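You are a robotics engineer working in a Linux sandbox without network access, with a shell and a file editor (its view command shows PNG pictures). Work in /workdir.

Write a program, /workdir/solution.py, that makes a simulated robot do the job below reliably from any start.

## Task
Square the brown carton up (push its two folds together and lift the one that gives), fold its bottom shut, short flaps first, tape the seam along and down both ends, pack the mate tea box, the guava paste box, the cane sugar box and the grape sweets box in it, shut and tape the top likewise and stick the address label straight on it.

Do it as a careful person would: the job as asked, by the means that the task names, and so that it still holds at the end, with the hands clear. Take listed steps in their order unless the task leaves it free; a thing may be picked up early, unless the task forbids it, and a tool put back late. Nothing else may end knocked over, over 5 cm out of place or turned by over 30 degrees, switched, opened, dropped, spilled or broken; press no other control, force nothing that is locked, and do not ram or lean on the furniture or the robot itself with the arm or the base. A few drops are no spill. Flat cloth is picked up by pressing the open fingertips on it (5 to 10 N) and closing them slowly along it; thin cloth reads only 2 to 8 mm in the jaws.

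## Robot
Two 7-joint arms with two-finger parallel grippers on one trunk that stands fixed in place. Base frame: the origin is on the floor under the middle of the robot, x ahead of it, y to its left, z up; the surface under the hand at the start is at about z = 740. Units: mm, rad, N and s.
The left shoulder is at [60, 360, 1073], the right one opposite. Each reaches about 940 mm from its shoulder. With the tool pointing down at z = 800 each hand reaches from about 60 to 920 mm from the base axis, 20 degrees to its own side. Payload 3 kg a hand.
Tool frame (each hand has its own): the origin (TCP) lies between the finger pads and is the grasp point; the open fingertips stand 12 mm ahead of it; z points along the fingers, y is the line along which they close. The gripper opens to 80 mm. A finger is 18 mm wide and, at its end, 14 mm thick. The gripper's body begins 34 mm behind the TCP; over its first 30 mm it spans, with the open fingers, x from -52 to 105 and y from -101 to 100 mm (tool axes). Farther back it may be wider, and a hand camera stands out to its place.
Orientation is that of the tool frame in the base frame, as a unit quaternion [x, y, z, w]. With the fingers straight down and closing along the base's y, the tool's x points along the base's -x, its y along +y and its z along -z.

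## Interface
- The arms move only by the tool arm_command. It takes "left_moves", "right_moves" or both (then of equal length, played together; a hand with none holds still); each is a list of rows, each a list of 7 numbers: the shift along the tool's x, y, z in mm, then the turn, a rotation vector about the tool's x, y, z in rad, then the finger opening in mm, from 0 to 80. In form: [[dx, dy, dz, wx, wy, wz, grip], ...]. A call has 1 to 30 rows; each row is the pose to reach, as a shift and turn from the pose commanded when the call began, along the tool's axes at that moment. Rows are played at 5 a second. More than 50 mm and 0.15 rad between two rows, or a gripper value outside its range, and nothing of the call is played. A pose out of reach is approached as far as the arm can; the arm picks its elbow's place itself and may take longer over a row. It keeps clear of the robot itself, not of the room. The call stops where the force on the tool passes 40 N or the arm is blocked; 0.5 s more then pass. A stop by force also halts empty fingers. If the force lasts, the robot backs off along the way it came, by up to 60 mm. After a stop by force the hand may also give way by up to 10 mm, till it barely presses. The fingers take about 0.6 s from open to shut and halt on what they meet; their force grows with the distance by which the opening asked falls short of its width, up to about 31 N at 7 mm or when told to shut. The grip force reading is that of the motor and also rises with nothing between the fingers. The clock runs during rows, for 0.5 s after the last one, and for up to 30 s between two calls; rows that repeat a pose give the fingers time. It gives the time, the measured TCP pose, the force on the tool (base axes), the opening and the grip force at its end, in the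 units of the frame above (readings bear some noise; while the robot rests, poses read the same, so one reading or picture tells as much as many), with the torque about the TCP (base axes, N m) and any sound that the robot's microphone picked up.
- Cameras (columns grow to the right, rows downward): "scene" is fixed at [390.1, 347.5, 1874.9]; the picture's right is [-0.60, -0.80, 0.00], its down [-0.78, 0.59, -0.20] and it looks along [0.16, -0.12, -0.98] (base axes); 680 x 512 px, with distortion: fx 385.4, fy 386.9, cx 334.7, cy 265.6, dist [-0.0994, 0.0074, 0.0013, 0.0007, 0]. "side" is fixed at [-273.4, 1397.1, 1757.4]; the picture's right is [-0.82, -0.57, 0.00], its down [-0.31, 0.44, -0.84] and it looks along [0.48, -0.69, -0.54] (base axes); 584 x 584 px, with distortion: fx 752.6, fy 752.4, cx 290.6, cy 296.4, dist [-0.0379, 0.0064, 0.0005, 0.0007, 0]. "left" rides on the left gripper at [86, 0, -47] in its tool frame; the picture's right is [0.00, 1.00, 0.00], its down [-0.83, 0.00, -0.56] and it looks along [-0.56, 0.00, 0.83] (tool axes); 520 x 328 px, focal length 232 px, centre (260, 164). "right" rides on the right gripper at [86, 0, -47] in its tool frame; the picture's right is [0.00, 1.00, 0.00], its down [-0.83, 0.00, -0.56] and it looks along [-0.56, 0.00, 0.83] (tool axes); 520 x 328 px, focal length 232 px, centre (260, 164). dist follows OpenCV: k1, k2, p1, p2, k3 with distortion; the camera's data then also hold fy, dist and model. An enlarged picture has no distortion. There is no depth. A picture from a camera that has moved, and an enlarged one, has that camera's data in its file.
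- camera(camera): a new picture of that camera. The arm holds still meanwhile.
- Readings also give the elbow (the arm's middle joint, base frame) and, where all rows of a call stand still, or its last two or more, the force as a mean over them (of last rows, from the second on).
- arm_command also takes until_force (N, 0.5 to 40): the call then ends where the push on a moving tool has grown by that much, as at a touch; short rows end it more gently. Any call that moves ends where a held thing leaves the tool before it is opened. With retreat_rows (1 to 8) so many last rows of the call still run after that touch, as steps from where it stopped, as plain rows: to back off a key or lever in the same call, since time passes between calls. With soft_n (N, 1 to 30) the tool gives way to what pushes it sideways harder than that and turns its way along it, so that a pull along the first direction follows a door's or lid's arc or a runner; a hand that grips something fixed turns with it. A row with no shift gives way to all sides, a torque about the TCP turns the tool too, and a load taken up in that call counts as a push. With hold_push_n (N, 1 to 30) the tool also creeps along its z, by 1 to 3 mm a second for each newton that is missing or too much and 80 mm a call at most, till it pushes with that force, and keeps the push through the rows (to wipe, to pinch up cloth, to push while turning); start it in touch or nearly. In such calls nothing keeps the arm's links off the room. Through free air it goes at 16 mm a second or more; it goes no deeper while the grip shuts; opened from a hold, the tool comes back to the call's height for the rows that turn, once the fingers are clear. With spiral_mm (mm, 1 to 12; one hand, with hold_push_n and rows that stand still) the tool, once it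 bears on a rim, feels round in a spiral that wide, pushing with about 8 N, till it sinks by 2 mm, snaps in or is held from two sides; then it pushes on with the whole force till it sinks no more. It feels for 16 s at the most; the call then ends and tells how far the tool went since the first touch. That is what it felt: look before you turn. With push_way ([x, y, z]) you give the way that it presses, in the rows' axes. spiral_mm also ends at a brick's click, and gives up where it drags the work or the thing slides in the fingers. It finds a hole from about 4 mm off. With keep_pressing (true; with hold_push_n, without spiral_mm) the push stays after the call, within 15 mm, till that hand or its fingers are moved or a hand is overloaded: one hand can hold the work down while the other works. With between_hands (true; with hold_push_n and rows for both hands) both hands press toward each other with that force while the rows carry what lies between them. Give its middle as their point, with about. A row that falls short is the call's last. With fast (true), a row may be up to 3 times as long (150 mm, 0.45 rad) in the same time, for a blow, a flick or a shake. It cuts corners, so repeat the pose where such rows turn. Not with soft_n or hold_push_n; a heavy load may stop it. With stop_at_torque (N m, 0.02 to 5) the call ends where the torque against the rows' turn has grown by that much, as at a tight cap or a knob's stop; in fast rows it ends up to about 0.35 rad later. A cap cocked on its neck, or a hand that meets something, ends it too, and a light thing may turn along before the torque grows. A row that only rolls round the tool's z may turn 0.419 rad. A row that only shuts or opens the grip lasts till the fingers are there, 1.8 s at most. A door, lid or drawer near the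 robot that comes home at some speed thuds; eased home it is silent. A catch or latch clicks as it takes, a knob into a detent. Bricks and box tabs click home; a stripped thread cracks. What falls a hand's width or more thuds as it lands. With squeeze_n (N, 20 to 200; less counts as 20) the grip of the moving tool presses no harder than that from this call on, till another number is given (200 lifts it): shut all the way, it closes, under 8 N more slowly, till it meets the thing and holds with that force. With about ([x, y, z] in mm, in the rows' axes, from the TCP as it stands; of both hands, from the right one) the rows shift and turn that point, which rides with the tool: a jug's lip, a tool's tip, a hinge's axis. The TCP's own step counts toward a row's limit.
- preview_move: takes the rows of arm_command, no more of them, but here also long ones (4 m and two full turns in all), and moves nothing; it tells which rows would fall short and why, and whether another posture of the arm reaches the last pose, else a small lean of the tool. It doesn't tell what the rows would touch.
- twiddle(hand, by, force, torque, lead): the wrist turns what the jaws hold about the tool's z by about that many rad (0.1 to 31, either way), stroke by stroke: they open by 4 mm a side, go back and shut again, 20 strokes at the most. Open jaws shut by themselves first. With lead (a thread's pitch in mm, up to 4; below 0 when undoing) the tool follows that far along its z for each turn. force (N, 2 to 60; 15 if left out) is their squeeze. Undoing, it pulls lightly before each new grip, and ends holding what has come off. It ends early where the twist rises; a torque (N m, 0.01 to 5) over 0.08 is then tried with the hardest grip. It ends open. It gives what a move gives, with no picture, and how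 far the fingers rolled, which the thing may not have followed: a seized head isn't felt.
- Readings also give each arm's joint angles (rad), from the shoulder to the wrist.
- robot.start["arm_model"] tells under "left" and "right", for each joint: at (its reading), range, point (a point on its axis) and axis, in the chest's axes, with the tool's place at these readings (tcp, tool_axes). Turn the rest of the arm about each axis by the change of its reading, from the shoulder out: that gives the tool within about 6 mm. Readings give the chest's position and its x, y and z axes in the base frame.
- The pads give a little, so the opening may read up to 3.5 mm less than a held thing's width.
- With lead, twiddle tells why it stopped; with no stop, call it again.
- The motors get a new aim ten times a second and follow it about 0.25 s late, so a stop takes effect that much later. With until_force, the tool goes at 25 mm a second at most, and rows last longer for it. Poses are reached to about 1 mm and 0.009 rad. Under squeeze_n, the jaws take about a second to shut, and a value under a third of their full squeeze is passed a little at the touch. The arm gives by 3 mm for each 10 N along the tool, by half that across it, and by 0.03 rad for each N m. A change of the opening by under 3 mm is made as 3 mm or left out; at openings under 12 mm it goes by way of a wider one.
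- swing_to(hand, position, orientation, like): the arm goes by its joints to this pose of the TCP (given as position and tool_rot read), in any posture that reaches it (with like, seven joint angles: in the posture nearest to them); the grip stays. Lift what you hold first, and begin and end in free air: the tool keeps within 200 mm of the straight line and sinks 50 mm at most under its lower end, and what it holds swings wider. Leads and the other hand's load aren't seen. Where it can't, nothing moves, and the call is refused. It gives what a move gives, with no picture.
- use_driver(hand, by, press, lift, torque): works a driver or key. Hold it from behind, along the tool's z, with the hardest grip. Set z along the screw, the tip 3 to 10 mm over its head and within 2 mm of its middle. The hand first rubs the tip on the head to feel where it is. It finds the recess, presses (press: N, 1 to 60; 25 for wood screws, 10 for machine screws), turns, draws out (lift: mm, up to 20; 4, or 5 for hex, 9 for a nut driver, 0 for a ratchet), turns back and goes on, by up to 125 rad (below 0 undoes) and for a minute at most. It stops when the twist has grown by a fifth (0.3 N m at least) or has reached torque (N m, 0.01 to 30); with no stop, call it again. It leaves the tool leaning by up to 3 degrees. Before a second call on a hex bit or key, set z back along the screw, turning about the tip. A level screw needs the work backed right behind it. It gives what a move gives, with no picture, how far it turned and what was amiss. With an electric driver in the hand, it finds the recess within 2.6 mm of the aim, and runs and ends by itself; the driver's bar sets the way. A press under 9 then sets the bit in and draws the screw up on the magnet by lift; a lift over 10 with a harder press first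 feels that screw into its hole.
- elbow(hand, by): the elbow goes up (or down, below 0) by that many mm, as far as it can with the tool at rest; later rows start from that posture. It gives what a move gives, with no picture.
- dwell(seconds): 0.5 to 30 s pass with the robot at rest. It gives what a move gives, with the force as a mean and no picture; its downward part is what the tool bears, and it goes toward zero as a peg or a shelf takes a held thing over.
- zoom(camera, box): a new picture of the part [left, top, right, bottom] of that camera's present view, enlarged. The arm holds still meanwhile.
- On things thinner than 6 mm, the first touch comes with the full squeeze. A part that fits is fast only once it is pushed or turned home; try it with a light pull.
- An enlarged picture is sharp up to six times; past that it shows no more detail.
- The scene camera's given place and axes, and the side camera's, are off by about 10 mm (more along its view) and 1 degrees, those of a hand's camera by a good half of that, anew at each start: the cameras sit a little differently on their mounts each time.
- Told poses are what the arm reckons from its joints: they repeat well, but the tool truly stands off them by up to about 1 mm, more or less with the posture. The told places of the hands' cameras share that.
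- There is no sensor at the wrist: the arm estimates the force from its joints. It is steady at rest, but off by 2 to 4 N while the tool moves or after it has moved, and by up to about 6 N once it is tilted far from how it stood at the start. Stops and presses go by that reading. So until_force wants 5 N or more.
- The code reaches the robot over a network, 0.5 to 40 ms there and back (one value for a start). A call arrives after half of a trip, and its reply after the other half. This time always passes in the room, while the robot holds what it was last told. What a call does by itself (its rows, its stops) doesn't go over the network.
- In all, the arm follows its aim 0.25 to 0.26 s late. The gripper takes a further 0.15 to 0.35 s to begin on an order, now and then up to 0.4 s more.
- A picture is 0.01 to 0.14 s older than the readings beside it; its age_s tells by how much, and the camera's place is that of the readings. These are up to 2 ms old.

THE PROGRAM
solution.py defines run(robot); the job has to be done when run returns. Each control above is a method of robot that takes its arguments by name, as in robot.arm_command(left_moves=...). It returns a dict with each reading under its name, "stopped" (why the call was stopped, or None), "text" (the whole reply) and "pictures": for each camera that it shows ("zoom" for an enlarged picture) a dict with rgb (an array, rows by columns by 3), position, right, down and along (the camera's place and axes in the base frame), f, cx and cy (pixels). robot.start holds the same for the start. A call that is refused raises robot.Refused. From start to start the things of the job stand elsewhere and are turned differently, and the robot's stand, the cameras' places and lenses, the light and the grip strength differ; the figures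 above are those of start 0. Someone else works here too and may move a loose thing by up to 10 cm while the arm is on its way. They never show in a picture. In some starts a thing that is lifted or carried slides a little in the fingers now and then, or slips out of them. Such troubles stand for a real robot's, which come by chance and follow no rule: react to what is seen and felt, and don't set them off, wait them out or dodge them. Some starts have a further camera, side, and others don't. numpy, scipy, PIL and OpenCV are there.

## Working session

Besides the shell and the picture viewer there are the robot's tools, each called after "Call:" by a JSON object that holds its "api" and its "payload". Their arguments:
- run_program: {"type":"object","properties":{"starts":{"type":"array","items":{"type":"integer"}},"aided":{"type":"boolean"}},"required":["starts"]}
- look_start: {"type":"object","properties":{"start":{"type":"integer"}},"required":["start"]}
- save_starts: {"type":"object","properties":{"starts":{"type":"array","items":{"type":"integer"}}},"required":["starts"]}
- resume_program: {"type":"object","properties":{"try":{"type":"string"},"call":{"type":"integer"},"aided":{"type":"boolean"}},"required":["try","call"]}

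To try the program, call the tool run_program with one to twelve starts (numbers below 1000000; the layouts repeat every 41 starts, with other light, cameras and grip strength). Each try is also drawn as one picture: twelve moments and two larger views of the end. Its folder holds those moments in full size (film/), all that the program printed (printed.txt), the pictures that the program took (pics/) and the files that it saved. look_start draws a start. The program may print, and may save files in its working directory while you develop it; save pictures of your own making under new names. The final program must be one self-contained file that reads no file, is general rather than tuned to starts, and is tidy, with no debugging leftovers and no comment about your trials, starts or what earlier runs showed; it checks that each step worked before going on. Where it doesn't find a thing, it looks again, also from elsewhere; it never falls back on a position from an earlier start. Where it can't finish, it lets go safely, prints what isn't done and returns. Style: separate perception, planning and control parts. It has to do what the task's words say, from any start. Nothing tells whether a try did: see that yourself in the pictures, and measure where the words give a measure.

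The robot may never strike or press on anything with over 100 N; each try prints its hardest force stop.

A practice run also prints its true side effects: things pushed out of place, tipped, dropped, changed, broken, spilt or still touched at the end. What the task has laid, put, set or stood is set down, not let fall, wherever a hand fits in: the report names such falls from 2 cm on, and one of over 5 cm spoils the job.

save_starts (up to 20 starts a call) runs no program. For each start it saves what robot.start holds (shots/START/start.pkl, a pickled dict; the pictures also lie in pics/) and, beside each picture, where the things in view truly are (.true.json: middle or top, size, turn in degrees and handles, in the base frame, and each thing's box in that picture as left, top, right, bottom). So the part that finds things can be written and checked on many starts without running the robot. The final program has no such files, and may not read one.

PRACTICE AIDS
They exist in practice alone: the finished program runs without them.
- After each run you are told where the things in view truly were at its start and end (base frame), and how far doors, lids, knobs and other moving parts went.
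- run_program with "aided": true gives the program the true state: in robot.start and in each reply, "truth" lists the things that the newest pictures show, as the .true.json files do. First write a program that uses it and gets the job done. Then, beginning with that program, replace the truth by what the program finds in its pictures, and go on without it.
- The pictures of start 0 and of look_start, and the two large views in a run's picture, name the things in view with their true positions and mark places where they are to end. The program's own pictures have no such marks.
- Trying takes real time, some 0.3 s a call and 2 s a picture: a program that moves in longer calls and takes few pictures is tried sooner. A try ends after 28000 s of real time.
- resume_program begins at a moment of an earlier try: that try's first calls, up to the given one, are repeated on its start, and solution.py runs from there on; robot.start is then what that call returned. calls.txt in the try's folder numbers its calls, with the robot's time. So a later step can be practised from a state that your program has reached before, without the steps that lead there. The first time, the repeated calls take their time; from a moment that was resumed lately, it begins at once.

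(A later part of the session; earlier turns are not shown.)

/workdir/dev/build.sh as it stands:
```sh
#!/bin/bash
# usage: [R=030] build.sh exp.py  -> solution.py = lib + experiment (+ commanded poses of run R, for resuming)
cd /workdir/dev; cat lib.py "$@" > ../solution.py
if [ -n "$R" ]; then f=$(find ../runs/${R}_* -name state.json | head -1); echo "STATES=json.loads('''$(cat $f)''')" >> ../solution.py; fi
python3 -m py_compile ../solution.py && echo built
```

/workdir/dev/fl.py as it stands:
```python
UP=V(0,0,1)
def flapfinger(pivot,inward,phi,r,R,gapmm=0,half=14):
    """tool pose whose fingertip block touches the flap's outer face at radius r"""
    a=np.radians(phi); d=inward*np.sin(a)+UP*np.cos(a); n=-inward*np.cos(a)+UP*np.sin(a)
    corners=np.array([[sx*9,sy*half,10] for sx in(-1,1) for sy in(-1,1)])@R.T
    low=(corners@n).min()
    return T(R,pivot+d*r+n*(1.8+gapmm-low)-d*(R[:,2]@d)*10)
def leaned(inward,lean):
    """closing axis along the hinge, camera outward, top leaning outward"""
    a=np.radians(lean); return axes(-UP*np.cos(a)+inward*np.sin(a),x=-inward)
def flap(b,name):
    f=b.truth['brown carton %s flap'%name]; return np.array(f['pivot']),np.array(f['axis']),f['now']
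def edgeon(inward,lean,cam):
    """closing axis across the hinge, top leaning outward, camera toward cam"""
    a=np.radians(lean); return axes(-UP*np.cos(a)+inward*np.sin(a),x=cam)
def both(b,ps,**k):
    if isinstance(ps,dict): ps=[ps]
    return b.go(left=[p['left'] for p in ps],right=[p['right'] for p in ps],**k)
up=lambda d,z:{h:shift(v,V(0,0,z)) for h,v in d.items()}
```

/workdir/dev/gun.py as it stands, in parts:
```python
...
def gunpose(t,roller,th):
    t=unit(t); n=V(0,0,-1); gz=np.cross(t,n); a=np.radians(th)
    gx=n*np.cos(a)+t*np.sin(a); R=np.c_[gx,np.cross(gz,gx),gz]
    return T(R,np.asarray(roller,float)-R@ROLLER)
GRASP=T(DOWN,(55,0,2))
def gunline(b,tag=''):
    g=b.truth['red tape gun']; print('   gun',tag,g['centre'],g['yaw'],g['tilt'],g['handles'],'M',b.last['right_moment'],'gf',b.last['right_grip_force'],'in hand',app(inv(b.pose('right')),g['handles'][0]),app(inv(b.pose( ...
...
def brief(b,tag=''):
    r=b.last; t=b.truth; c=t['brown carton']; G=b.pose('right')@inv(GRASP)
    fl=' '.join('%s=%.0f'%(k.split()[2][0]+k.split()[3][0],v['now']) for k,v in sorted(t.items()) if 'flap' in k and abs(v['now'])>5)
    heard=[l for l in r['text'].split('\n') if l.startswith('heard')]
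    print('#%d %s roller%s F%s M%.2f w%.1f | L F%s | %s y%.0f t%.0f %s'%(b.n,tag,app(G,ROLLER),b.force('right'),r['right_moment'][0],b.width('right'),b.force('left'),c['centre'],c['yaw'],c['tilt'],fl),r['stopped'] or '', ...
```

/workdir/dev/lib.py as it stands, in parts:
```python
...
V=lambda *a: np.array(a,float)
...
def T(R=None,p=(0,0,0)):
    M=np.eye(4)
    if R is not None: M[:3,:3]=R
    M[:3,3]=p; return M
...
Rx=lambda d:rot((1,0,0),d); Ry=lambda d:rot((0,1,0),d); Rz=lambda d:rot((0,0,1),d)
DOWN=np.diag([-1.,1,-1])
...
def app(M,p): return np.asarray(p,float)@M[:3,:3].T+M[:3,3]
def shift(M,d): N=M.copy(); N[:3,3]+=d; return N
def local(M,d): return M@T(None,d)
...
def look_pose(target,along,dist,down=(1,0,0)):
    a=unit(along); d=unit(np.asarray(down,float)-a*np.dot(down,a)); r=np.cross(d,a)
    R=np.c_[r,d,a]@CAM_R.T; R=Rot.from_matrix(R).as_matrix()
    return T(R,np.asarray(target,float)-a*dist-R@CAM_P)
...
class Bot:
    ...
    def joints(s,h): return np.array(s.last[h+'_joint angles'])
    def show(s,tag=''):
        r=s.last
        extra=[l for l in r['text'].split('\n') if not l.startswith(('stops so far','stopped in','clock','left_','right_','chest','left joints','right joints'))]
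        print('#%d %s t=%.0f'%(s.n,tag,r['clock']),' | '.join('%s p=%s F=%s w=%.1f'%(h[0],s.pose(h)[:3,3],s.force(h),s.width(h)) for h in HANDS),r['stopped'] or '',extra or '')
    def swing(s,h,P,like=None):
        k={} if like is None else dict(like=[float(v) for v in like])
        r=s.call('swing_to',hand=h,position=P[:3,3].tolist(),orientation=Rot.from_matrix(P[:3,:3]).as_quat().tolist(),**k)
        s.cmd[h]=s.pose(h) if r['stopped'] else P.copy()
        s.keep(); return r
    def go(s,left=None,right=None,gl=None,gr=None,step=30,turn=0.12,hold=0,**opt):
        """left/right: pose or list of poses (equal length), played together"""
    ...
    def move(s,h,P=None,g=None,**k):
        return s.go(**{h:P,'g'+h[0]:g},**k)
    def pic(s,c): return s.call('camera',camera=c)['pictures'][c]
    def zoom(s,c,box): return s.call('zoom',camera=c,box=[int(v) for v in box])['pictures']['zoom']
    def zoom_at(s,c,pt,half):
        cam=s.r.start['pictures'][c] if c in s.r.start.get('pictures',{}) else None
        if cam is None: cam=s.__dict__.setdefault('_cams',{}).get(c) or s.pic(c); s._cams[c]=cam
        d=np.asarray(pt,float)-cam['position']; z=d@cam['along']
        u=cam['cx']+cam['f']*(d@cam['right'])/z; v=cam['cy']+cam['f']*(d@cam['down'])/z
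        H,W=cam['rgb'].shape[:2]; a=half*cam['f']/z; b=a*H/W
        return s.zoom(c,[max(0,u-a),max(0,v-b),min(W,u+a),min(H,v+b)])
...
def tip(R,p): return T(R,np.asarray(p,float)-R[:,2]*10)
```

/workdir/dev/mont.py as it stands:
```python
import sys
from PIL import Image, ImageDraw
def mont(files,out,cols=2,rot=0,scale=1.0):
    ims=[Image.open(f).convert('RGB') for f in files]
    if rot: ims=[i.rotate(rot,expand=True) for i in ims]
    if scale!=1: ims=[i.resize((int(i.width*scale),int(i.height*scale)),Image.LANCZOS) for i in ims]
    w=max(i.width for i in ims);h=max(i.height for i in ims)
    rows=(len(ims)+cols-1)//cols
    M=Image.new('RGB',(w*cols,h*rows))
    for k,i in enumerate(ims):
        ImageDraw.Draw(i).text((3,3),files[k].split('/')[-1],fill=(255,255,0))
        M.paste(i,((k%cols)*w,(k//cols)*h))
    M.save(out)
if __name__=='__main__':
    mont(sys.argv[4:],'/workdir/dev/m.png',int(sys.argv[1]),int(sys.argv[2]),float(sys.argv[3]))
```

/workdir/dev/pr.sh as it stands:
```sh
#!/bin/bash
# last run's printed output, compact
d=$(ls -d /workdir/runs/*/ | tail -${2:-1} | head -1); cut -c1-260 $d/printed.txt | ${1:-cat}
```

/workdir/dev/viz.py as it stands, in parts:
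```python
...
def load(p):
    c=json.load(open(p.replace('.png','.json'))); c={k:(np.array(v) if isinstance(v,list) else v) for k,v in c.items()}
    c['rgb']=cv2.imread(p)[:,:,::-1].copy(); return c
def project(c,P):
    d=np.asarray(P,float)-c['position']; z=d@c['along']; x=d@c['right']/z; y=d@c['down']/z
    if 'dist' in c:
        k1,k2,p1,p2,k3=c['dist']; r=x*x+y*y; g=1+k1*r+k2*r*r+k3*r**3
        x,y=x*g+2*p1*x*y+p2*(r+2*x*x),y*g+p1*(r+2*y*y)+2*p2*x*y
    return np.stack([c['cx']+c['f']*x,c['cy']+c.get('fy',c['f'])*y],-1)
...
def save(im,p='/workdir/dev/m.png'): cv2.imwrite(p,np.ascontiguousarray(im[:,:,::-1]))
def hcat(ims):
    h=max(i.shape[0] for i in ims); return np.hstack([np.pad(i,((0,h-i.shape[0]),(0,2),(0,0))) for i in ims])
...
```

Call:
{"api": "resume_program", "payload": {"try": "runs/031_start0", "call": 185, "aided": true}}

```text
start 0: the program ran to its end; ended at 298 s after 6 calls; force stops 0; side effects: parcel gun is still touched; picture: runs/032_start0/film.png
truly, at the start (base frame, mm): brown carton middle [575.0, 155.0, 742.0], turned -90.0 degrees; mate tea box middle [506.0, 385.0, 759.0], turned -136.0 degrees; brown carton inside top [520.0, 155.0, 818.0], turned -90.0 degrees; guava paste box middle [439.0, 528.0, 757.0], turned 87.0 degrees; cane sugar box middle [619.0, 355.0, 755.0], turned -63.0 degrees; grape sweets box middle [719.0, 391.0, 756.0], turned 103.0 degrees; address label middle [565.0, -370.0, 815.0], turned -90.0 degrees; brown carton back top flap middle [674.0, 5.0, 751.0], turned to 0.0 degrees (shut 90.0, open 0.0); brown carton back wall middle [575.0, 5.0, 751.0], turned to 178.0 degrees (shut 90.0, open 0.0); red tape gun middle [614.0, -218.0, 769.0], turned 5.0 degrees; brown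 carton back bottom flap middle [476.0, 5.0, 751.0], turned to 0.0 degrees (shut 90.0, open 0.0); brown carton front top flap middle [674.0, 155.0, 742.0], turned to 0.0 degrees (shut 90.0, open 0.0); brown carton left top flap middle [670.0, 190.0, 748.0], turned to 0.0 degrees (shut 90.0, open 0.0); brown carton left bottom flap middle [480.0, 190.0, 748.0], turned to 0.0 degrees (shut 90.0, open 0.0); table football ball middle [557.0, 554.0, 763.0], turned -176.0 degrees; brown carton left wall middle [575.0, 190.0, 748.0], turned to 2.0 degrees (shut 90.0, open 0.0)
truly, at the end (base frame, mm): brown carton middle [518.0, 31.0, 876.0], turned -91.0 degrees; mate tea box middle [505.0, 386.0, 759.0], turned -136.0 degrees; brown carton inside top [595.0, 30.0, 931.0], turned -91.0 degrees; guava paste box middle [439.0, 528.0, 757.0], turned 87.0 degrees; cane sugar box middle [619.0, 355.0, 755.0], turned -63.0 degrees; grape sweets box middle [719.0, 391.0, 756.0], turned 103.0 degrees; address label middle [565.0, -370.0, 815.0], turned -90.0 degrees; red tape gun middle [595.0, -380.0, 1155.0], turned 107.0 degrees; brown carton right bottom flap middle [595.0, -45.0, 933.0], turned to 89.6 degrees (shut 90.0, open 0.0); brown carton right wall middle [594.0, -83.0, 876.0], turned to 88.9 degrees (shut 90.0, open 0.0); brown carton front bottom flap middle [556.0, 31.0, 938.0], turned to 88.4 degrees (shut 90.0, open 0.0); brown carton back bottom flap middle [634.0, 27.0, 938.0], turned to 88.2 degrees (shut 90.0, open 0.0); brown carton back wall middle [672.0, 27.0, 876.0], turned to 91.1 degrees (shut 90.0, open 0.0); brown carton left bottom flap middle [595.0, 103.0, 933.0], turned to 89.6 degrees (shut 90.0, open 0.0); brown carton right top flap middle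 [594.0, -83.0, 782.0], turned to -0.0 degrees (shut 90.0, open 0.0); brown carton left wall middle [596.0, 141.0, 876.0], turned to 88.9 degrees (shut 90.0, open 0.0)
truly, parts that move: brown carton back top flap turns from 90 (shut) to 0 (open) degrees: 0 at the start, 0 to 0.7 on the way, 0.7 at the end; brown carton back wall turns from 90 (shut) to 0 (open) degrees: 178 at the start, 91.1 to 178 on the way, 91.1 at the end; brown carton back bottom flap turns from 90 (shut) to 0 (open) degrees: 0 at the start, 0 to 88.2 on the way, 88.2 at the end; brown carton front top flap turns from 90 (shut) to 0 (open) degrees: 0 at the start, 0 to 1.2 on the way, 1.2 at the end; brown carton left top flap turns from 90 (shut) to 0 (open) degrees: 0 at the start, 0 to 0 on the way, 0 at the end; brown carton left bottom flap turns from 90 (shut) to 0 (open) degrees: 0 at the start, 0 to 89.6 on the way, 89.6 at the end; brown carton left wall turns from 90 (shut) to 0 (open) degrees: 2 at the start, 2 to 88.9 on the way, 88.9 at the end; brown carton front bottom flap turns from 90 (shut) to 0 (open) degrees: 88.4 at the start, 88.4 to 88.4 on the way, 88.4 at the end
state restored
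```

```bash
cd /workdir; python3 dev/mont.py 4 0 0.9 $(ls $(ls -d runs/*/ | tail -1)pics/*.png | grep -E 'zoom|left' | tail -3)
```

```text
(no output)
```

View /workdir/dev/m.png

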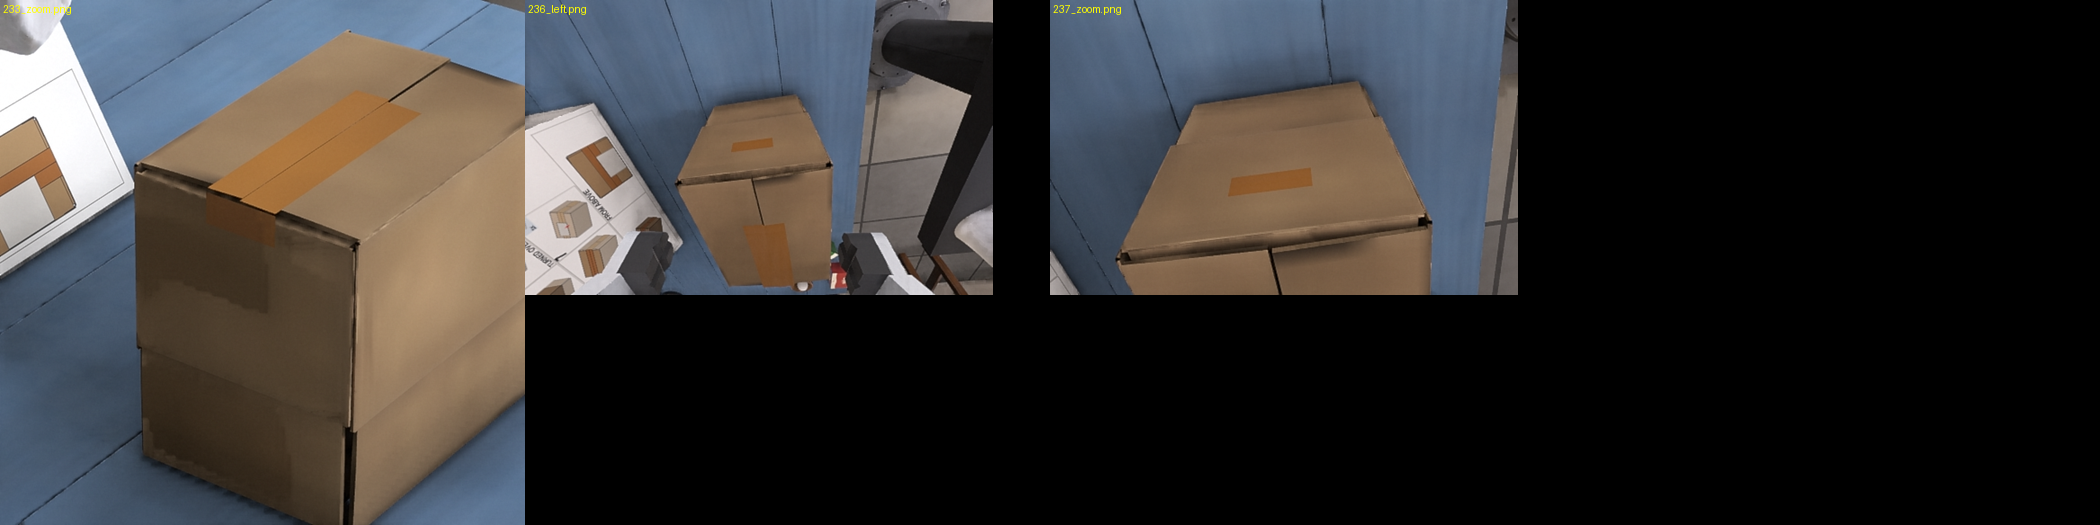

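```bash
cd /workdir
grep -l . runs/01[3-6]_start0/pics/*.json | grep -v true | grep -E 'zoom|right' | tr '\n' ' '
```

```text
runs/013_start0/pics/000_right.json runs/013_start0/pics/011_zoom.json runs/013_start0/pics/023_zoom.json runs/013_start0/pics/032_zoom.json runs/013_start0/pics/037_zoom.json runs/014_start0/pics/000_right.json runs/014_start0/pics/018_zoom.json runs/014_start0/pics/027_zoom.json runs/014_start0/pics/036_zoom.json runs/014_start0/pics/045_zoom.json runs/015_start0/pics/000_right.json runs/015_start0/pics/018_zoom.json runs/015_start0/pics/022_zoom.json runs/015_start0/pics/025_zoom.json runs/016_start0/pics/000_right.json runs/016_start0/pics/020_zoom.json runs/016_start0/pics/025_zoom.json runs/016_start0/pics/027_zoom.json 
```

```bash
cd /workdir; cat > dev/e2.py <<'E'
def run(robot):
    b=Bot(robot)
    g=V(522,-243,769); G=T(Rz(5),g); n=app(G,(215,-10,29))
    b.move('right',look_pose(n,(0,0,-1),170,down=(1,0,0)),step=45); b.pic('right'); b.zoom('right',[150,40,370,250])
    b.move('right',look_pose(n-V(0,0,29),(0.25,-.6,-.75),190,down=(1,0,0)),step=45); b.zoom('right',[150,60,370,250])
E
dev/build.sh fl.py gun.py e2.py
```

```text
built
```

Call:
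{"api": "run_program", "payload": {"starts": [0], "aided": true}}

```text
start 0: the program ran to its end; ended at 5 s after 5 calls; force stops 0; side effects: none; picture: runs/033_start0/film.png
truly, at the start (base frame, mm): brown carton middle [575.0, 155.0, 742.0], turned -90.0 degrees; mate tea box middle [506.0, 385.0, 759.0], turned -136.0 degrees; brown carton inside top [520.0, 155.0, 818.0], turned -90.0 degrees; guava paste box middle [439.0, 528.0, 757.0], turned 87.0 degrees; cane sugar box middle [619.0, 355.0, 755.0], turned -63.0 degrees; grape sweets box middle [719.0, 391.0, 756.0], turned 103.0 degrees; address label middle [565.0, -370.0, 815.0], turned -90.0 degrees; brown carton back top flap middle [674.0, 5.0, 751.0], turned to 0.0 degrees (shut 90.0, open 0.0); brown carton back wall middle [575.0, 5.0, 751.0], turned to 178.0 degrees (shut 90.0, open 0.0); red tape gun middle [614.0, -218.0, 769.0], turned 5.0 degrees; brown carton back bottom flap middle [476.0, 5.0, 751.0], turned to 0.0 degrees (shut 90.0, open 0.0); brown carton front top flap middle [674.0, 155.0, 742.0], turned to 0.0 degrees (shut 90.0, open 0.0); brown carton left top flap middle [670.0, 190.0, 748.0], turned to 0.0 degrees (shut 90.0, open 0.0); brown carton left bottom flap middle [480.0, 190.0, 748.0], turned to 0.0 degrees (shut 90.0, open 0.0); table football ball middle [557.0, 554.0, 763.0], turned -176.0 degrees; brown carton left wall middle [575.0, 190.0, 748.0], turned to 2.0 degrees (shut 90.0, open 0.0)
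truly, at the end (base frame, mm): brown carton middle [575.0, 155.0, 742.0], turned -90.0 degrees; mate tea box middle [506.0, 385.0, 759.0], turned -136.0 degrees; brown carton inside top [520.0, 155.0, 818.0], turned -90.0 degrees; guava paste box middle [439.0, 528.0, 757.0], turned 87.0 degrees; cane sugar box middle [619.0, 355.0, 755.0], turned -63.0 degrees; grape sweets box middle [719.0, 391.0, 756.0], turned 103.0 degrees; address label middle [565.0, -370.0, 815.0], turned -90.0 degrees; red tape gun middle [614.0, -218.0, 769.0], turned 5.0 degrees; brown carton back top flap middle [674.0, 5.0, 751.0], turned to 0.0 degrees (shut 90.0, open 0.0); brown carton back wall middle [575.0, 5.0, 751.0], turned to 178.0 degrees (shut 90.0, open 0.0); label feeder middle [591.0, -370.0, 777.0], turned -90.0 degrees; brown carton back bottom flap middle [476.0, 5.0, 751.0], turned to 0.0 degrees (shut 90.0, open 0.0); brown carton front top flap middle [674.0, 155.0, 742.0], turned to 0.0 degrees (shut 90.0, open 0.0); leaflet middle [969.0, 80.0, 873.0], turned -90.0 degrees; brown carton left bottom flap middle [480.0, 190.0, 748.0], turned to 0.0 degrees (shut 90.0, open 0.0); brown carton left top flap middle [670.0, 190.0, 748.0], turned to 0.0 degrees (shut 90.0, open 0.0)
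truly, parts that move: brown carton back top flap turns from 90 (shut) to 0 (open) degrees: 0 at the start, 0 to 0 on the way, 0 at the end; brown carton back wall turns from 90 (shut) to 0 (open) degrees: 178 at the start, 178 to 178 on the way, 178 at the end; brown carton back bottom flap turns from 90 (shut) to 0 (open) degrees: 0 at the start, 0 to 0 on the way, 0 at the end; brown carton front top flap turns from 90 (shut) to 0 (open) degrees: 0 at the start, 0 to 0 on the way, 0 at the end; brown carton left top flap turns from 90 (shut) to 0 (open) degrees: 0 at the start, 0 to 0 on the way, 0 at the end; brown carton left bottom flap turns from 90 (shut) to 0 (open) degrees: 0 at the start, 0 to 0 on the way, 0 at the end; brown carton left wall turns from 90 (shut) to 0 (open) degrees: 2 at the start, 2 to 2 on the way, 2 at the end; brown carton right top flap turns from 90 (shut) to 0 (open) degrees: -0 at the start, -0 to -0 on the way, -0 at the end
```

```bash
cd /workdir; python3 dev/mont.py 4 180 1 $(ls $(ls -d runs/*/ | tail -1)pics/*.png | grep -E 'zoom|right' | tail -3)
```

```text
(no output)
```

View /workdir/dev/m.png

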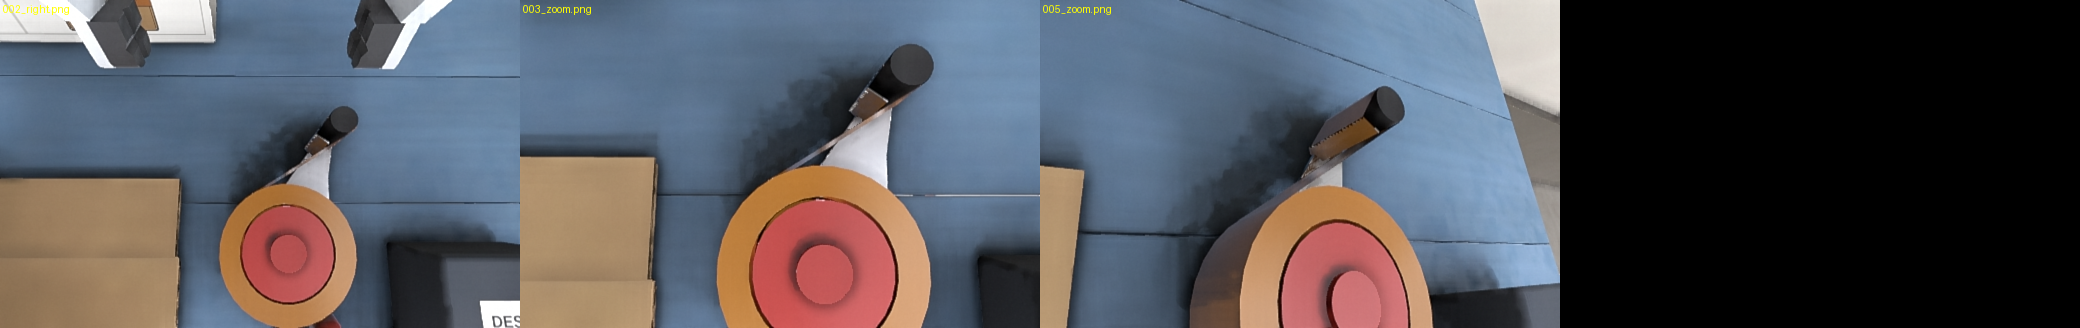

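```bash
cd /workdir; cat > dev/t6.py <<'E'
import sys; sys.path.insert(0,'dev')
from viz import *
c=load('runs/033_start0/pics/003_zoom.png'); print(c['position'],c['along'])
a=np.radians(5); k=6; ims=[]
for z in(794,746):
    xs=np.arange(260,150,-1/k); ys=np.arange(50,-60,-1/k); Y,X=np.meshgrid(ys,xs)
    P=np.stack([522+X*np.cos(a)-Y*np.sin(a),-243+X*np.sin(a)+Y*np.cos(a),np.full_like(X,z)],-1)
    uv=project(c,P).astype(np.float32)-.5; im=cv2.remap(c['rgb'],uv[...,0],uv[...,1],cv2.INTER_CUBIC)
    im=(255*(im/255.)**.6).astype(np.uint8)
    for x in range(160,260,10):
        cv2.putText(im,str(x),(0,(260-x)*k),0,.4,(255,255,0))
        for y in range(-50,50,10): cv2.circle(im,((50-y)*k,(260-x)*k),1,(255,255,0),-1)
    for y in range(-50,50,10): cv2.putText(im,str(y),((50-y)*k,10),0,.4,(255,255,0))
    ims.append(im)
save(hcat(ims))
E
python3 dev/t6.py
```

```text
[ 689.5 -177.   993.2] [ 0.1647  0.0018 -0.9863]
```

View /workdir/dev/m.png

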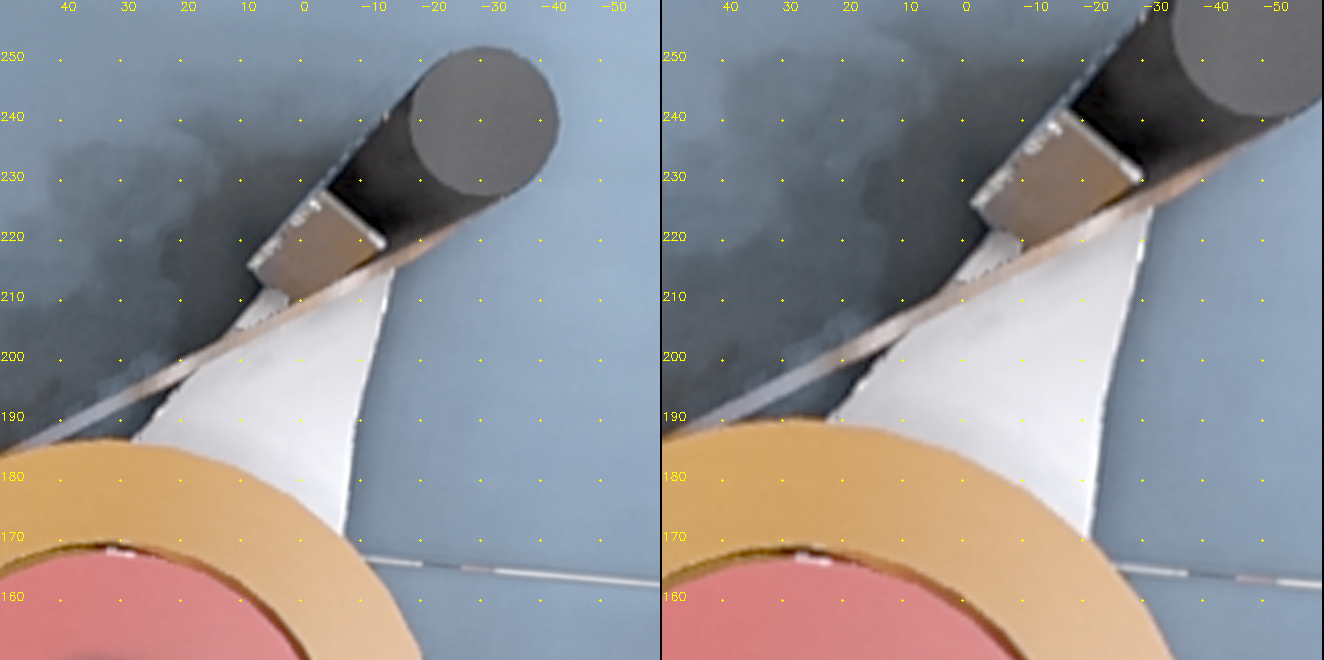

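```bash
cd /workdir; cat > dev/e1.py <<'E'
def run(robot):
    b=Bot(robot); b.grip['right']=0; b.grip['left']=72; b.pic('side'); b.pic('scene')
    X,Y,TOP=598,57,939
    t=V(0,1,0)
    H=lambda y,z,th: gunpose(t,(X,y,z),th)@GRASP
    RL=Rx(-25)@Rz(-90)@DOWN
    b.cmd['right']=H(Y-150,885,20); b.cmd['left']=tip(RL,(X,Y+60,TOP))
    W=Y-113.6; E=Y+114
    b.go(left=tip(RL,(X,Y+60,TOP-3)),right=H(W-20,878,32),hold=1); brief(b,'free')
    for d in (11,8,5,2):
        b.move('right',H(W-d,878,32),step=3,hold=1); brief(b,d)
    for z,d in ((896,1),(914,0),(930,-1)):
        b.move('right',H(W-d,z,32),step=6,hold=1); brief(b,z)
    b.move('right',[H(W-13,932,32),H(W-12,950,25),H(W-4,956,15),H(W+8,956,5)],step=6,hold=1); brief(b,'over')
    for z in(951,949,947):
        b.move('right',H(W+8,z,0),step=4,hold=1); brief(b,z)
    for y in(40,70):
        b.move('right',H(W+y,947,5),step=7,hold=1); brief(b,y)
    b.move('left',shift(b.cmd['left'],V(0,0,70)),step=10); brief(b,'let go')
    b.move('left',T(RL,(520,480,1200)),step=45)
    for y,th in((120,-10),(170,-35),(218,-60)):
        b.move('right',H(W+y,946,th),step=7,hold=1); brief(b,y)
    b.move('right',[H(E-4,953,-60),H(E+10,953,-68),H(E+16,945,-75),H(E+17,925,-75)],step=6,hold=1); brief(b,'round'); print(b.joints('right'),b.last['right_elbow'])
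    b.pic('side')
E
dev/build.sh fl.py gun.py e1.py
```

```text
built
```

Call:
{"api": "resume_program", "payload": {"try": "runs/029_start0", "call": 145, "aided": true}}

```text
start 0: the program ran to its end; ended at 273 s after 23 calls; force stops 0; side effects: parcel gun is still touched; picture: runs/034_start0/film.png
truly, at the start (base frame, mm): brown carton middle [575.0, 155.0, 742.0], turned -90.0 degrees; mate tea box middle [506.0, 385.0, 759.0], turned -136.0 degrees; brown carton inside top [520.0, 155.0, 818.0], turned -90.0 degrees; guava paste box middle [439.0, 528.0, 757.0], turned 87.0 degrees; cane sugar box middle [619.0, 355.0, 755.0], turned -63.0 degrees; grape sweets box middle [719.0, 391.0, 756.0], turned 103.0 degrees; address label middle [565.0, -370.0, 815.0], turned -90.0 degrees; brown carton back top flap middle [674.0, 5.0, 751.0], turned to 0.0 degrees (shut 90.0, open 0.0); brown carton back wall middle [575.0, 5.0, 751.0], turned to 178.0 degrees (shut 90.0, open 0.0); red tape gun middle [614.0, -218.0, 769.0], turned 5.0 degrees; brown carton back bottom flap middle [476.0, 5.0, 751.0], turned to 0.0 degrees (shut 90.0, open 0.0); brown carton front top flap middle [674.0, 155.0, 742.0], turned to 0.0 degrees (shut 90.0, open 0.0); brown carton left top flap middle [670.0, 190.0, 748.0], turned to 0.0 degrees (shut 90.0, open 0.0); brown carton left bottom flap middle [480.0, 190.0, 748.0], turned to 0.0 degrees (shut 90.0, open 0.0); table football ball middle [557.0, 554.0, 763.0], turned -176.0 degrees; brown carton left wall middle [575.0, 190.0, 748.0], turned to 2.0 degrees (shut 90.0, open 0.0)
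truly, at the end (base frame, mm): brown carton middle [520.0, 58.0, 876.0], turned -90.0 degrees; mate tea box middle [505.0, 386.0, 759.0], turned -136.0 degrees; brown carton inside top [597.0, 58.0, 931.0], turned -90.0 degrees; guava paste box middle [439.0, 528.0, 757.0], turned 87.0 degrees; cane sugar box middle [619.0, 355.0, 755.0], turned -63.0 degrees; grape sweets box middle [719.0, 391.0, 756.0], turned 103.0 degrees; address label middle [565.0, -370.0, 815.0], turned -90.0 degrees; red tape gun middle [597.0, 310.0, 1009.0], turned -90.0 degrees; brown carton left wall middle [597.0, 168.0, 876.0], turned to 88.9 degrees (shut 90.0, open 0.0); brown carton left bottom flap middle [597.0, 130.0, 933.0], turned to 90.0 degrees (shut 90.0, open 0.0); brown carton left top flap middle [597.0, 168.0, 782.0], turned to 0.0 degrees (shut 90.0, open 0.0); brown carton front bottom flap middle [559.0, 58.0, 937.0], turned to 90.3 degrees (shut 90.0, open 0.0); brown carton back bottom flap middle [636.0, 55.0, 937.0], turned to 90.3 degrees (shut 90.0, open 0.0); table football ball middle [557.0, 554.0, 763.0], turned -176.0 degrees; small wooden dish middle [560.0, 560.0, 754.0], turned -90.0 degrees; brown carton back wall middle [674.0, 55.0, 876.0], turned to 91.1 degrees (shut 90.0, open 0.0)
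truly, parts that move: brown carton back top flap turns from 90 (shut) to 0 (open) degrees: 0 at the start, 0 to 1.6 on the way, 0.8 at the end; brown carton back wall turns from 90 (shut) to 0 (open) degrees: 178 at the start, 91 to 178 on the way, 91.1 at the end; brown carton back bottom flap turns from 90 (shut) to 0 (open) degrees: 0 at the start, 0 to 90.3 on the way, 90.3 at the end; brown carton front top flap turns from 90 (shut) to 0 (open) degrees: 0 at the start, 0 to 1.9 on the way, 1.9 at the end; brown carton left top flap turns from 90 (shut) to 0 (open) degrees: 0 at the start, 0 to 0 on the way, 0 at the end; brown carton left bottom flap turns from 90 (shut) to 0 (open) degrees: 0 at the start, 0 to 90 on the way, 90 at the end; brown carton left wall turns from 90 (shut) to 0 (open) degrees: 2 at the start, 2 to 89 on the way, 88.9 at the end; brown carton front bottom flap turns from 90 (shut) to 0 (open) degrees: 42.2 at the start, 42.2 to 90.3 on the way, 90.3 at the end
90 bb=90 fb=90 lb=90 rb=90 
#6 5 roller[598.1 -67.8 875.5] F[ 0.9 -5.8 -4.7] M-0.62 w22.1 | L F[-0.1  0.7 15.4] | [521.0, 58.0, 876.0] y-90 t90 bb=90 fb=90 lb=90 rb=90 
#7 2 roller[598.7 -64.9 875.1] F[-0.9 -5.2 -3.5] M-0.82 w22.4 | L F[-0.3  1.1 15.5] | [521.0, 58.0, 876.0] y-90 t90 bb=90 fb=90 lb=90 rb=90 
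#8 896 roller[597.5 -63.8 892.1] F[-0.1 -4.  -6.7] M-0.76 w22.5 | L F[-1.   0.8 16.4] | [521.0, 58.0, 876.0] y-90 t90 bb=90 fb=90 lb=90 rb=90  heard: rip
#9 914 roller[598.  -62.7 910.1] F[-0.4 -5.5 -6.4] M-0.76 w22.6 | L F[-0.4  1.1 16.4] | [521.0, 58.0, 877.0] y-90 t90 bb=90 fb=90 lb=90 rb=90  heard: rip
#10 930 roller[597.4 -61.8 926.5] F[ 0.6 -4.7 -6.5] M-0.73 w22.8 | L F[-0.5  1.4 16.5] | [521.0, 58.0, 877.0] y-90 t90 bb=90 fb=90 lb=90 rb=90 
#11 over roller[597.5 -48.1 955.6] F[-0.2 -0.4 -5.8] M0.14 w22.0 | L F[ 0.1  0.4 16.1] | [521.0, 58.0, 876.0] y-90 t90 bb=90 fb=90 lb=90 rb=90  heard: rip
#12 951 roller[598.2 -47.  952.6] F[1.3 0.2 0.3] M0.36 w22.0 | L F[ 0.1  0.3 15.8] | [521.0, 58.0, 876.0] y-90 t90 bb=90 fb=90 lb=90 rb=90  heard: rip
#13 949 roller[598.1 -46.9 952.6] F[ 1.  -0.4  5.2] M0.39 w22.0 | L F[ 0.5  0.4 15.9] | [521.0, 58.0, 876.0] y-90 t90 bb=90 fb=90 lb=90 rb=90 
#14 947 roller[598.6 -46.4 952.5] F[ 1.2 -1.   8.9] M0.49 w22.0 | L F[ 0.6  0.2 15.7] | [521.0, 58.0, 876.0] y-90 t90 bb=90 fb=90 lb=90 rb=90 
#15 40 roller[598.2 -14.4 952.4] F[ 0.4 -2.1  7.5] M0.58 w22.0 | L F[ 0.4  0.3 15.6] | [521.0, 58.0, 876.0] y-90 t90 bb=90 fb=90 lb=90 rb=90  heard: rip
#16 70 roller[598.4  15.3 952.3] F[ 2.1 -1.1  8.3] M0.48 w22.0 | L F[ 0.2  0.4 15.9] | [521.0, 58.0, 876.0] y-90 t90 bb=90 fb=90 lb=90 rb=90  heard: rip
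#17 let go roller[598.9  16.7 952.5] F[-0.6 -1.  10.6] M0.59 w22.0 | L F[ 0.6  0.5 -2.1] | [521.0, 58.0, 876.0] y-90 t90 bb=90 fb=90 lb=90 rb=90 
#19 120 roller[598.8  63.2 952.2] F[-0.5 -3.  11.8] M0.08 w22.0 | L F[ 1.2  0.8 -2.2] | [521.0, 58.0, 876.0] y-90 t90 bb=90 fb=90 lb=90 rb=90  heard: rip, rip, rip
#20 170 roller[598.1 111.8 947.1] F[-1.3  0.2 -0.4] M-0.21 w22.8 | L F[ 1.2 -0.1 -2.5] | [520.0, 58.0, 876.0] y-90 t90 bb=90 fb=90 lb=90 rb=90  heard: rip, rip
#21 218 roller[597.4 160.4 947.4] F[ 0.2  0.  -2.3] M-0.07 w22.4 | L F[ 0.6  0.3 -2.3] | [520.0, 58.0, 876.0] y-90 t90 bb=90 fb=90 lb=90 rb=90  heard: rip, rip, rip
#22 round roller[597.8 188.4 924.3] F[-0.5  0.5 -4.9] M0.59 w22.0 | L F[ 0.7  0.3 -2.5] | [520.0, 58.0, 876.0] y-90 t90 bb=90 fb=90 lb=90 rb=90 
[ 1.   1.2  0.2  0.7 -2.   1.2 -2.5] [218.0, -76.0, 1100.0]
```

```bash
cd /workdir; dev/pr.sh | cut -c1-75,130-200 | head -12; python3 dev/mont.py 4 0 1 $(ls $(ls -d runs/*/ | tail -1)pics/*.png | grep -E 'side' | tail -1)
```

```text
#3 free roller[598.5 -77.2 877.5] F[ 0.2  1.8 -4.4] M0.13 w22.0 | L F[-0.6  lb=90 rb=90 
#4 11 roller[597.1 -69.4 877.7] F[ 0.6 -1.3 -5.7] M-0.19 w22.0 | L F[-0.2 -lb=90 rb=90 
#5 8 roller[598.  -69.5 875.6] F[ 0.7 -4.6 -4.7] M-0.54 w22.0 | L F[-0.3  0b=90 rb=90 
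#6 5 roller[598.1 -67.8 875.5] F[ 0.9 -5.8 -4.7] M-0.62 w22.1 | L F[-0.1  0b=90 rb=90 
#7 2 roller[598.7 -64.9 875.1] F[-0.9 -5.2 -3.5] M-0.82 w22.4 | L F[-0.3  1b=90 rb=90 
#8 896 roller[597.5 -63.8 892.1] F[-0.1 -4.  -6.7] M-0.76 w22.5 | L F[-1.   lb=90 rb=90  heard: rip
#9 914 roller[598.  -62.7 910.1] F[-0.4 -5.5 -6.4] M-0.76 w22.6 | L F[-0.4  lb=90 rb=90  heard: rip
#10 930 roller[597.4 -61.8 926.5] F[ 0.6 -4.7 -6.5] M-0.73 w22.8 | L F[-0.50 lb=90 rb=90 
#11 over roller[597.5 -48.1 955.6] F[-0.2 -0.4 -5.8] M0.14 w22.0 | L F[ 0.10 lb=90 rb=90  heard: rip
#12 951 roller[598.2 -47.  952.6] F[1.3 0.2 0.3] M0.36 w22.0 | L F[ 0.1  0.=90 rb=90  heard: rip
#13 949 roller[598.1 -46.9 952.6] F[ 1.  -0.4  5.2] M0.39 w22.0 | L F[ 0.5  lb=90 rb=90 
#14 947 roller[598.6 -46.4 952.5] F[ 1.2 -1.   8.9] M0.49 w22.0 | L F[ 0.6  lb=90 rb=90 
```

View /workdir/dev/m.png

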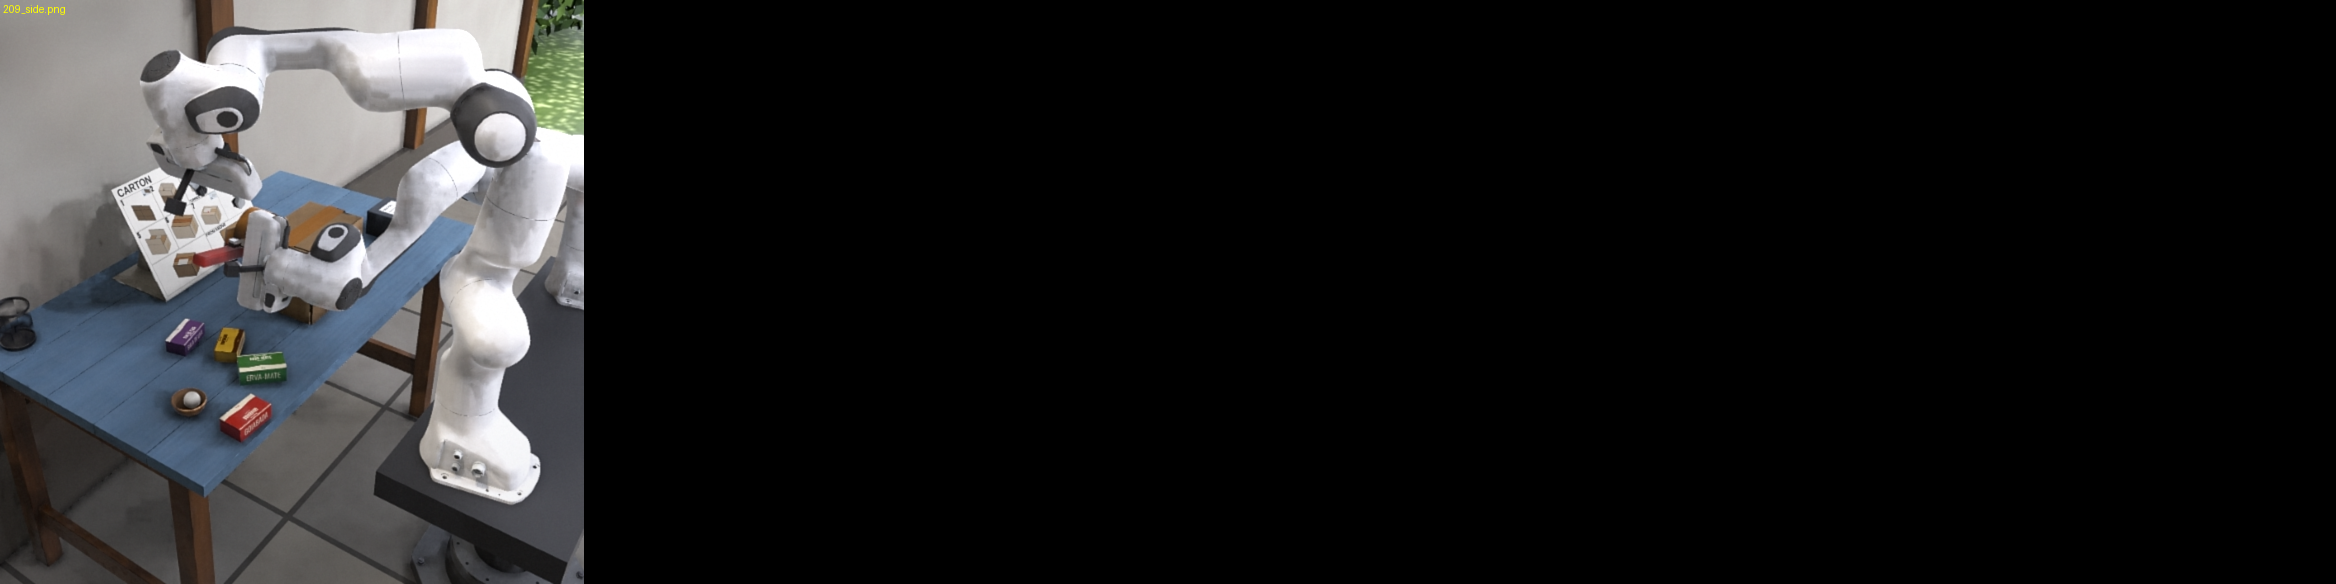

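```bash
cd /workdir
cat > dev/e1.py <<'E'
def run(robot):
    b=Bot(robot); b.pic('scene')
    X,Y,TOP=598,57,939
    t=V(0,1,0)
    H=lambda y,z,th: gunpose(t,(X,y,z),th)@GRASP
    R0=Rz(-90)@DOWN
    W=Y-113.6; E=Y+114
    b.move('left',[tip(R0,(560,300,1200)),tip(R0,(X,Y,1180)),tip(R0,(X,Y,TOP+15))],step=40); b.show(); print(b.joints('left'),b.last['left_elbow'])
    b.move('left',tip(R0,(X,Y,TOP-4)),step=5,hold=1); brief(b,'held'); b.pic('side')
    for d in(9,5,2):
        b.move('right',H(E+d,925,-75),step=3,hold=1); brief(b,d)
    for z in(905,885,875):
        b.move('right',H(E+2,z,-75),step=6,hold=1); brief(b,z)
    for th in(-55,-40):
        b.move('right',H(E+6,875,th),step=6,turn=.08,hold=1); brief(b,th)
    b.move('right',H(E+30,875,-45),step=6,hold=1); brief(b,'off')
    b.move('right',H(E+60,875,-75),step=10,hold=1); brief(b,'off')
    b.move('left',[tip(R0,(X,Y,1180)),tip(R0,(560,300,1200)),tip(R0,(480,520,1200))],step=40)
    b.move('right',[H(E+60,1000,-60),H(Y,1000,-20),H(Y-250,1000,0)],step=45); brief(b,'back')
    b.zoom_at('side',(X,Y+80,880),150)
    g=V(522,-243,769); P=T(Rz(5),g)@GRASP@T(Rx(12))
    b.swing('right',shift(P,V(0,0,330)),like=[0.2,0.3,0,1.9,0,1,0.2]); b.move('right',shift(P,V(0,0,25)),step=40)
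    b.move('right',shift(P,V(0,0,2)),step=5,hold=1); b.show(); b.move('right',g=50,hold=2); b.move('right',local(P,V(0,0,-120))); b.pic('right'); gunline(b)
E
R=034 dev/build.sh fl.py gun.py e1.py; tail -1 runs/034_start0/calls.txt
```

```text
built
168 273.3 s camera
```

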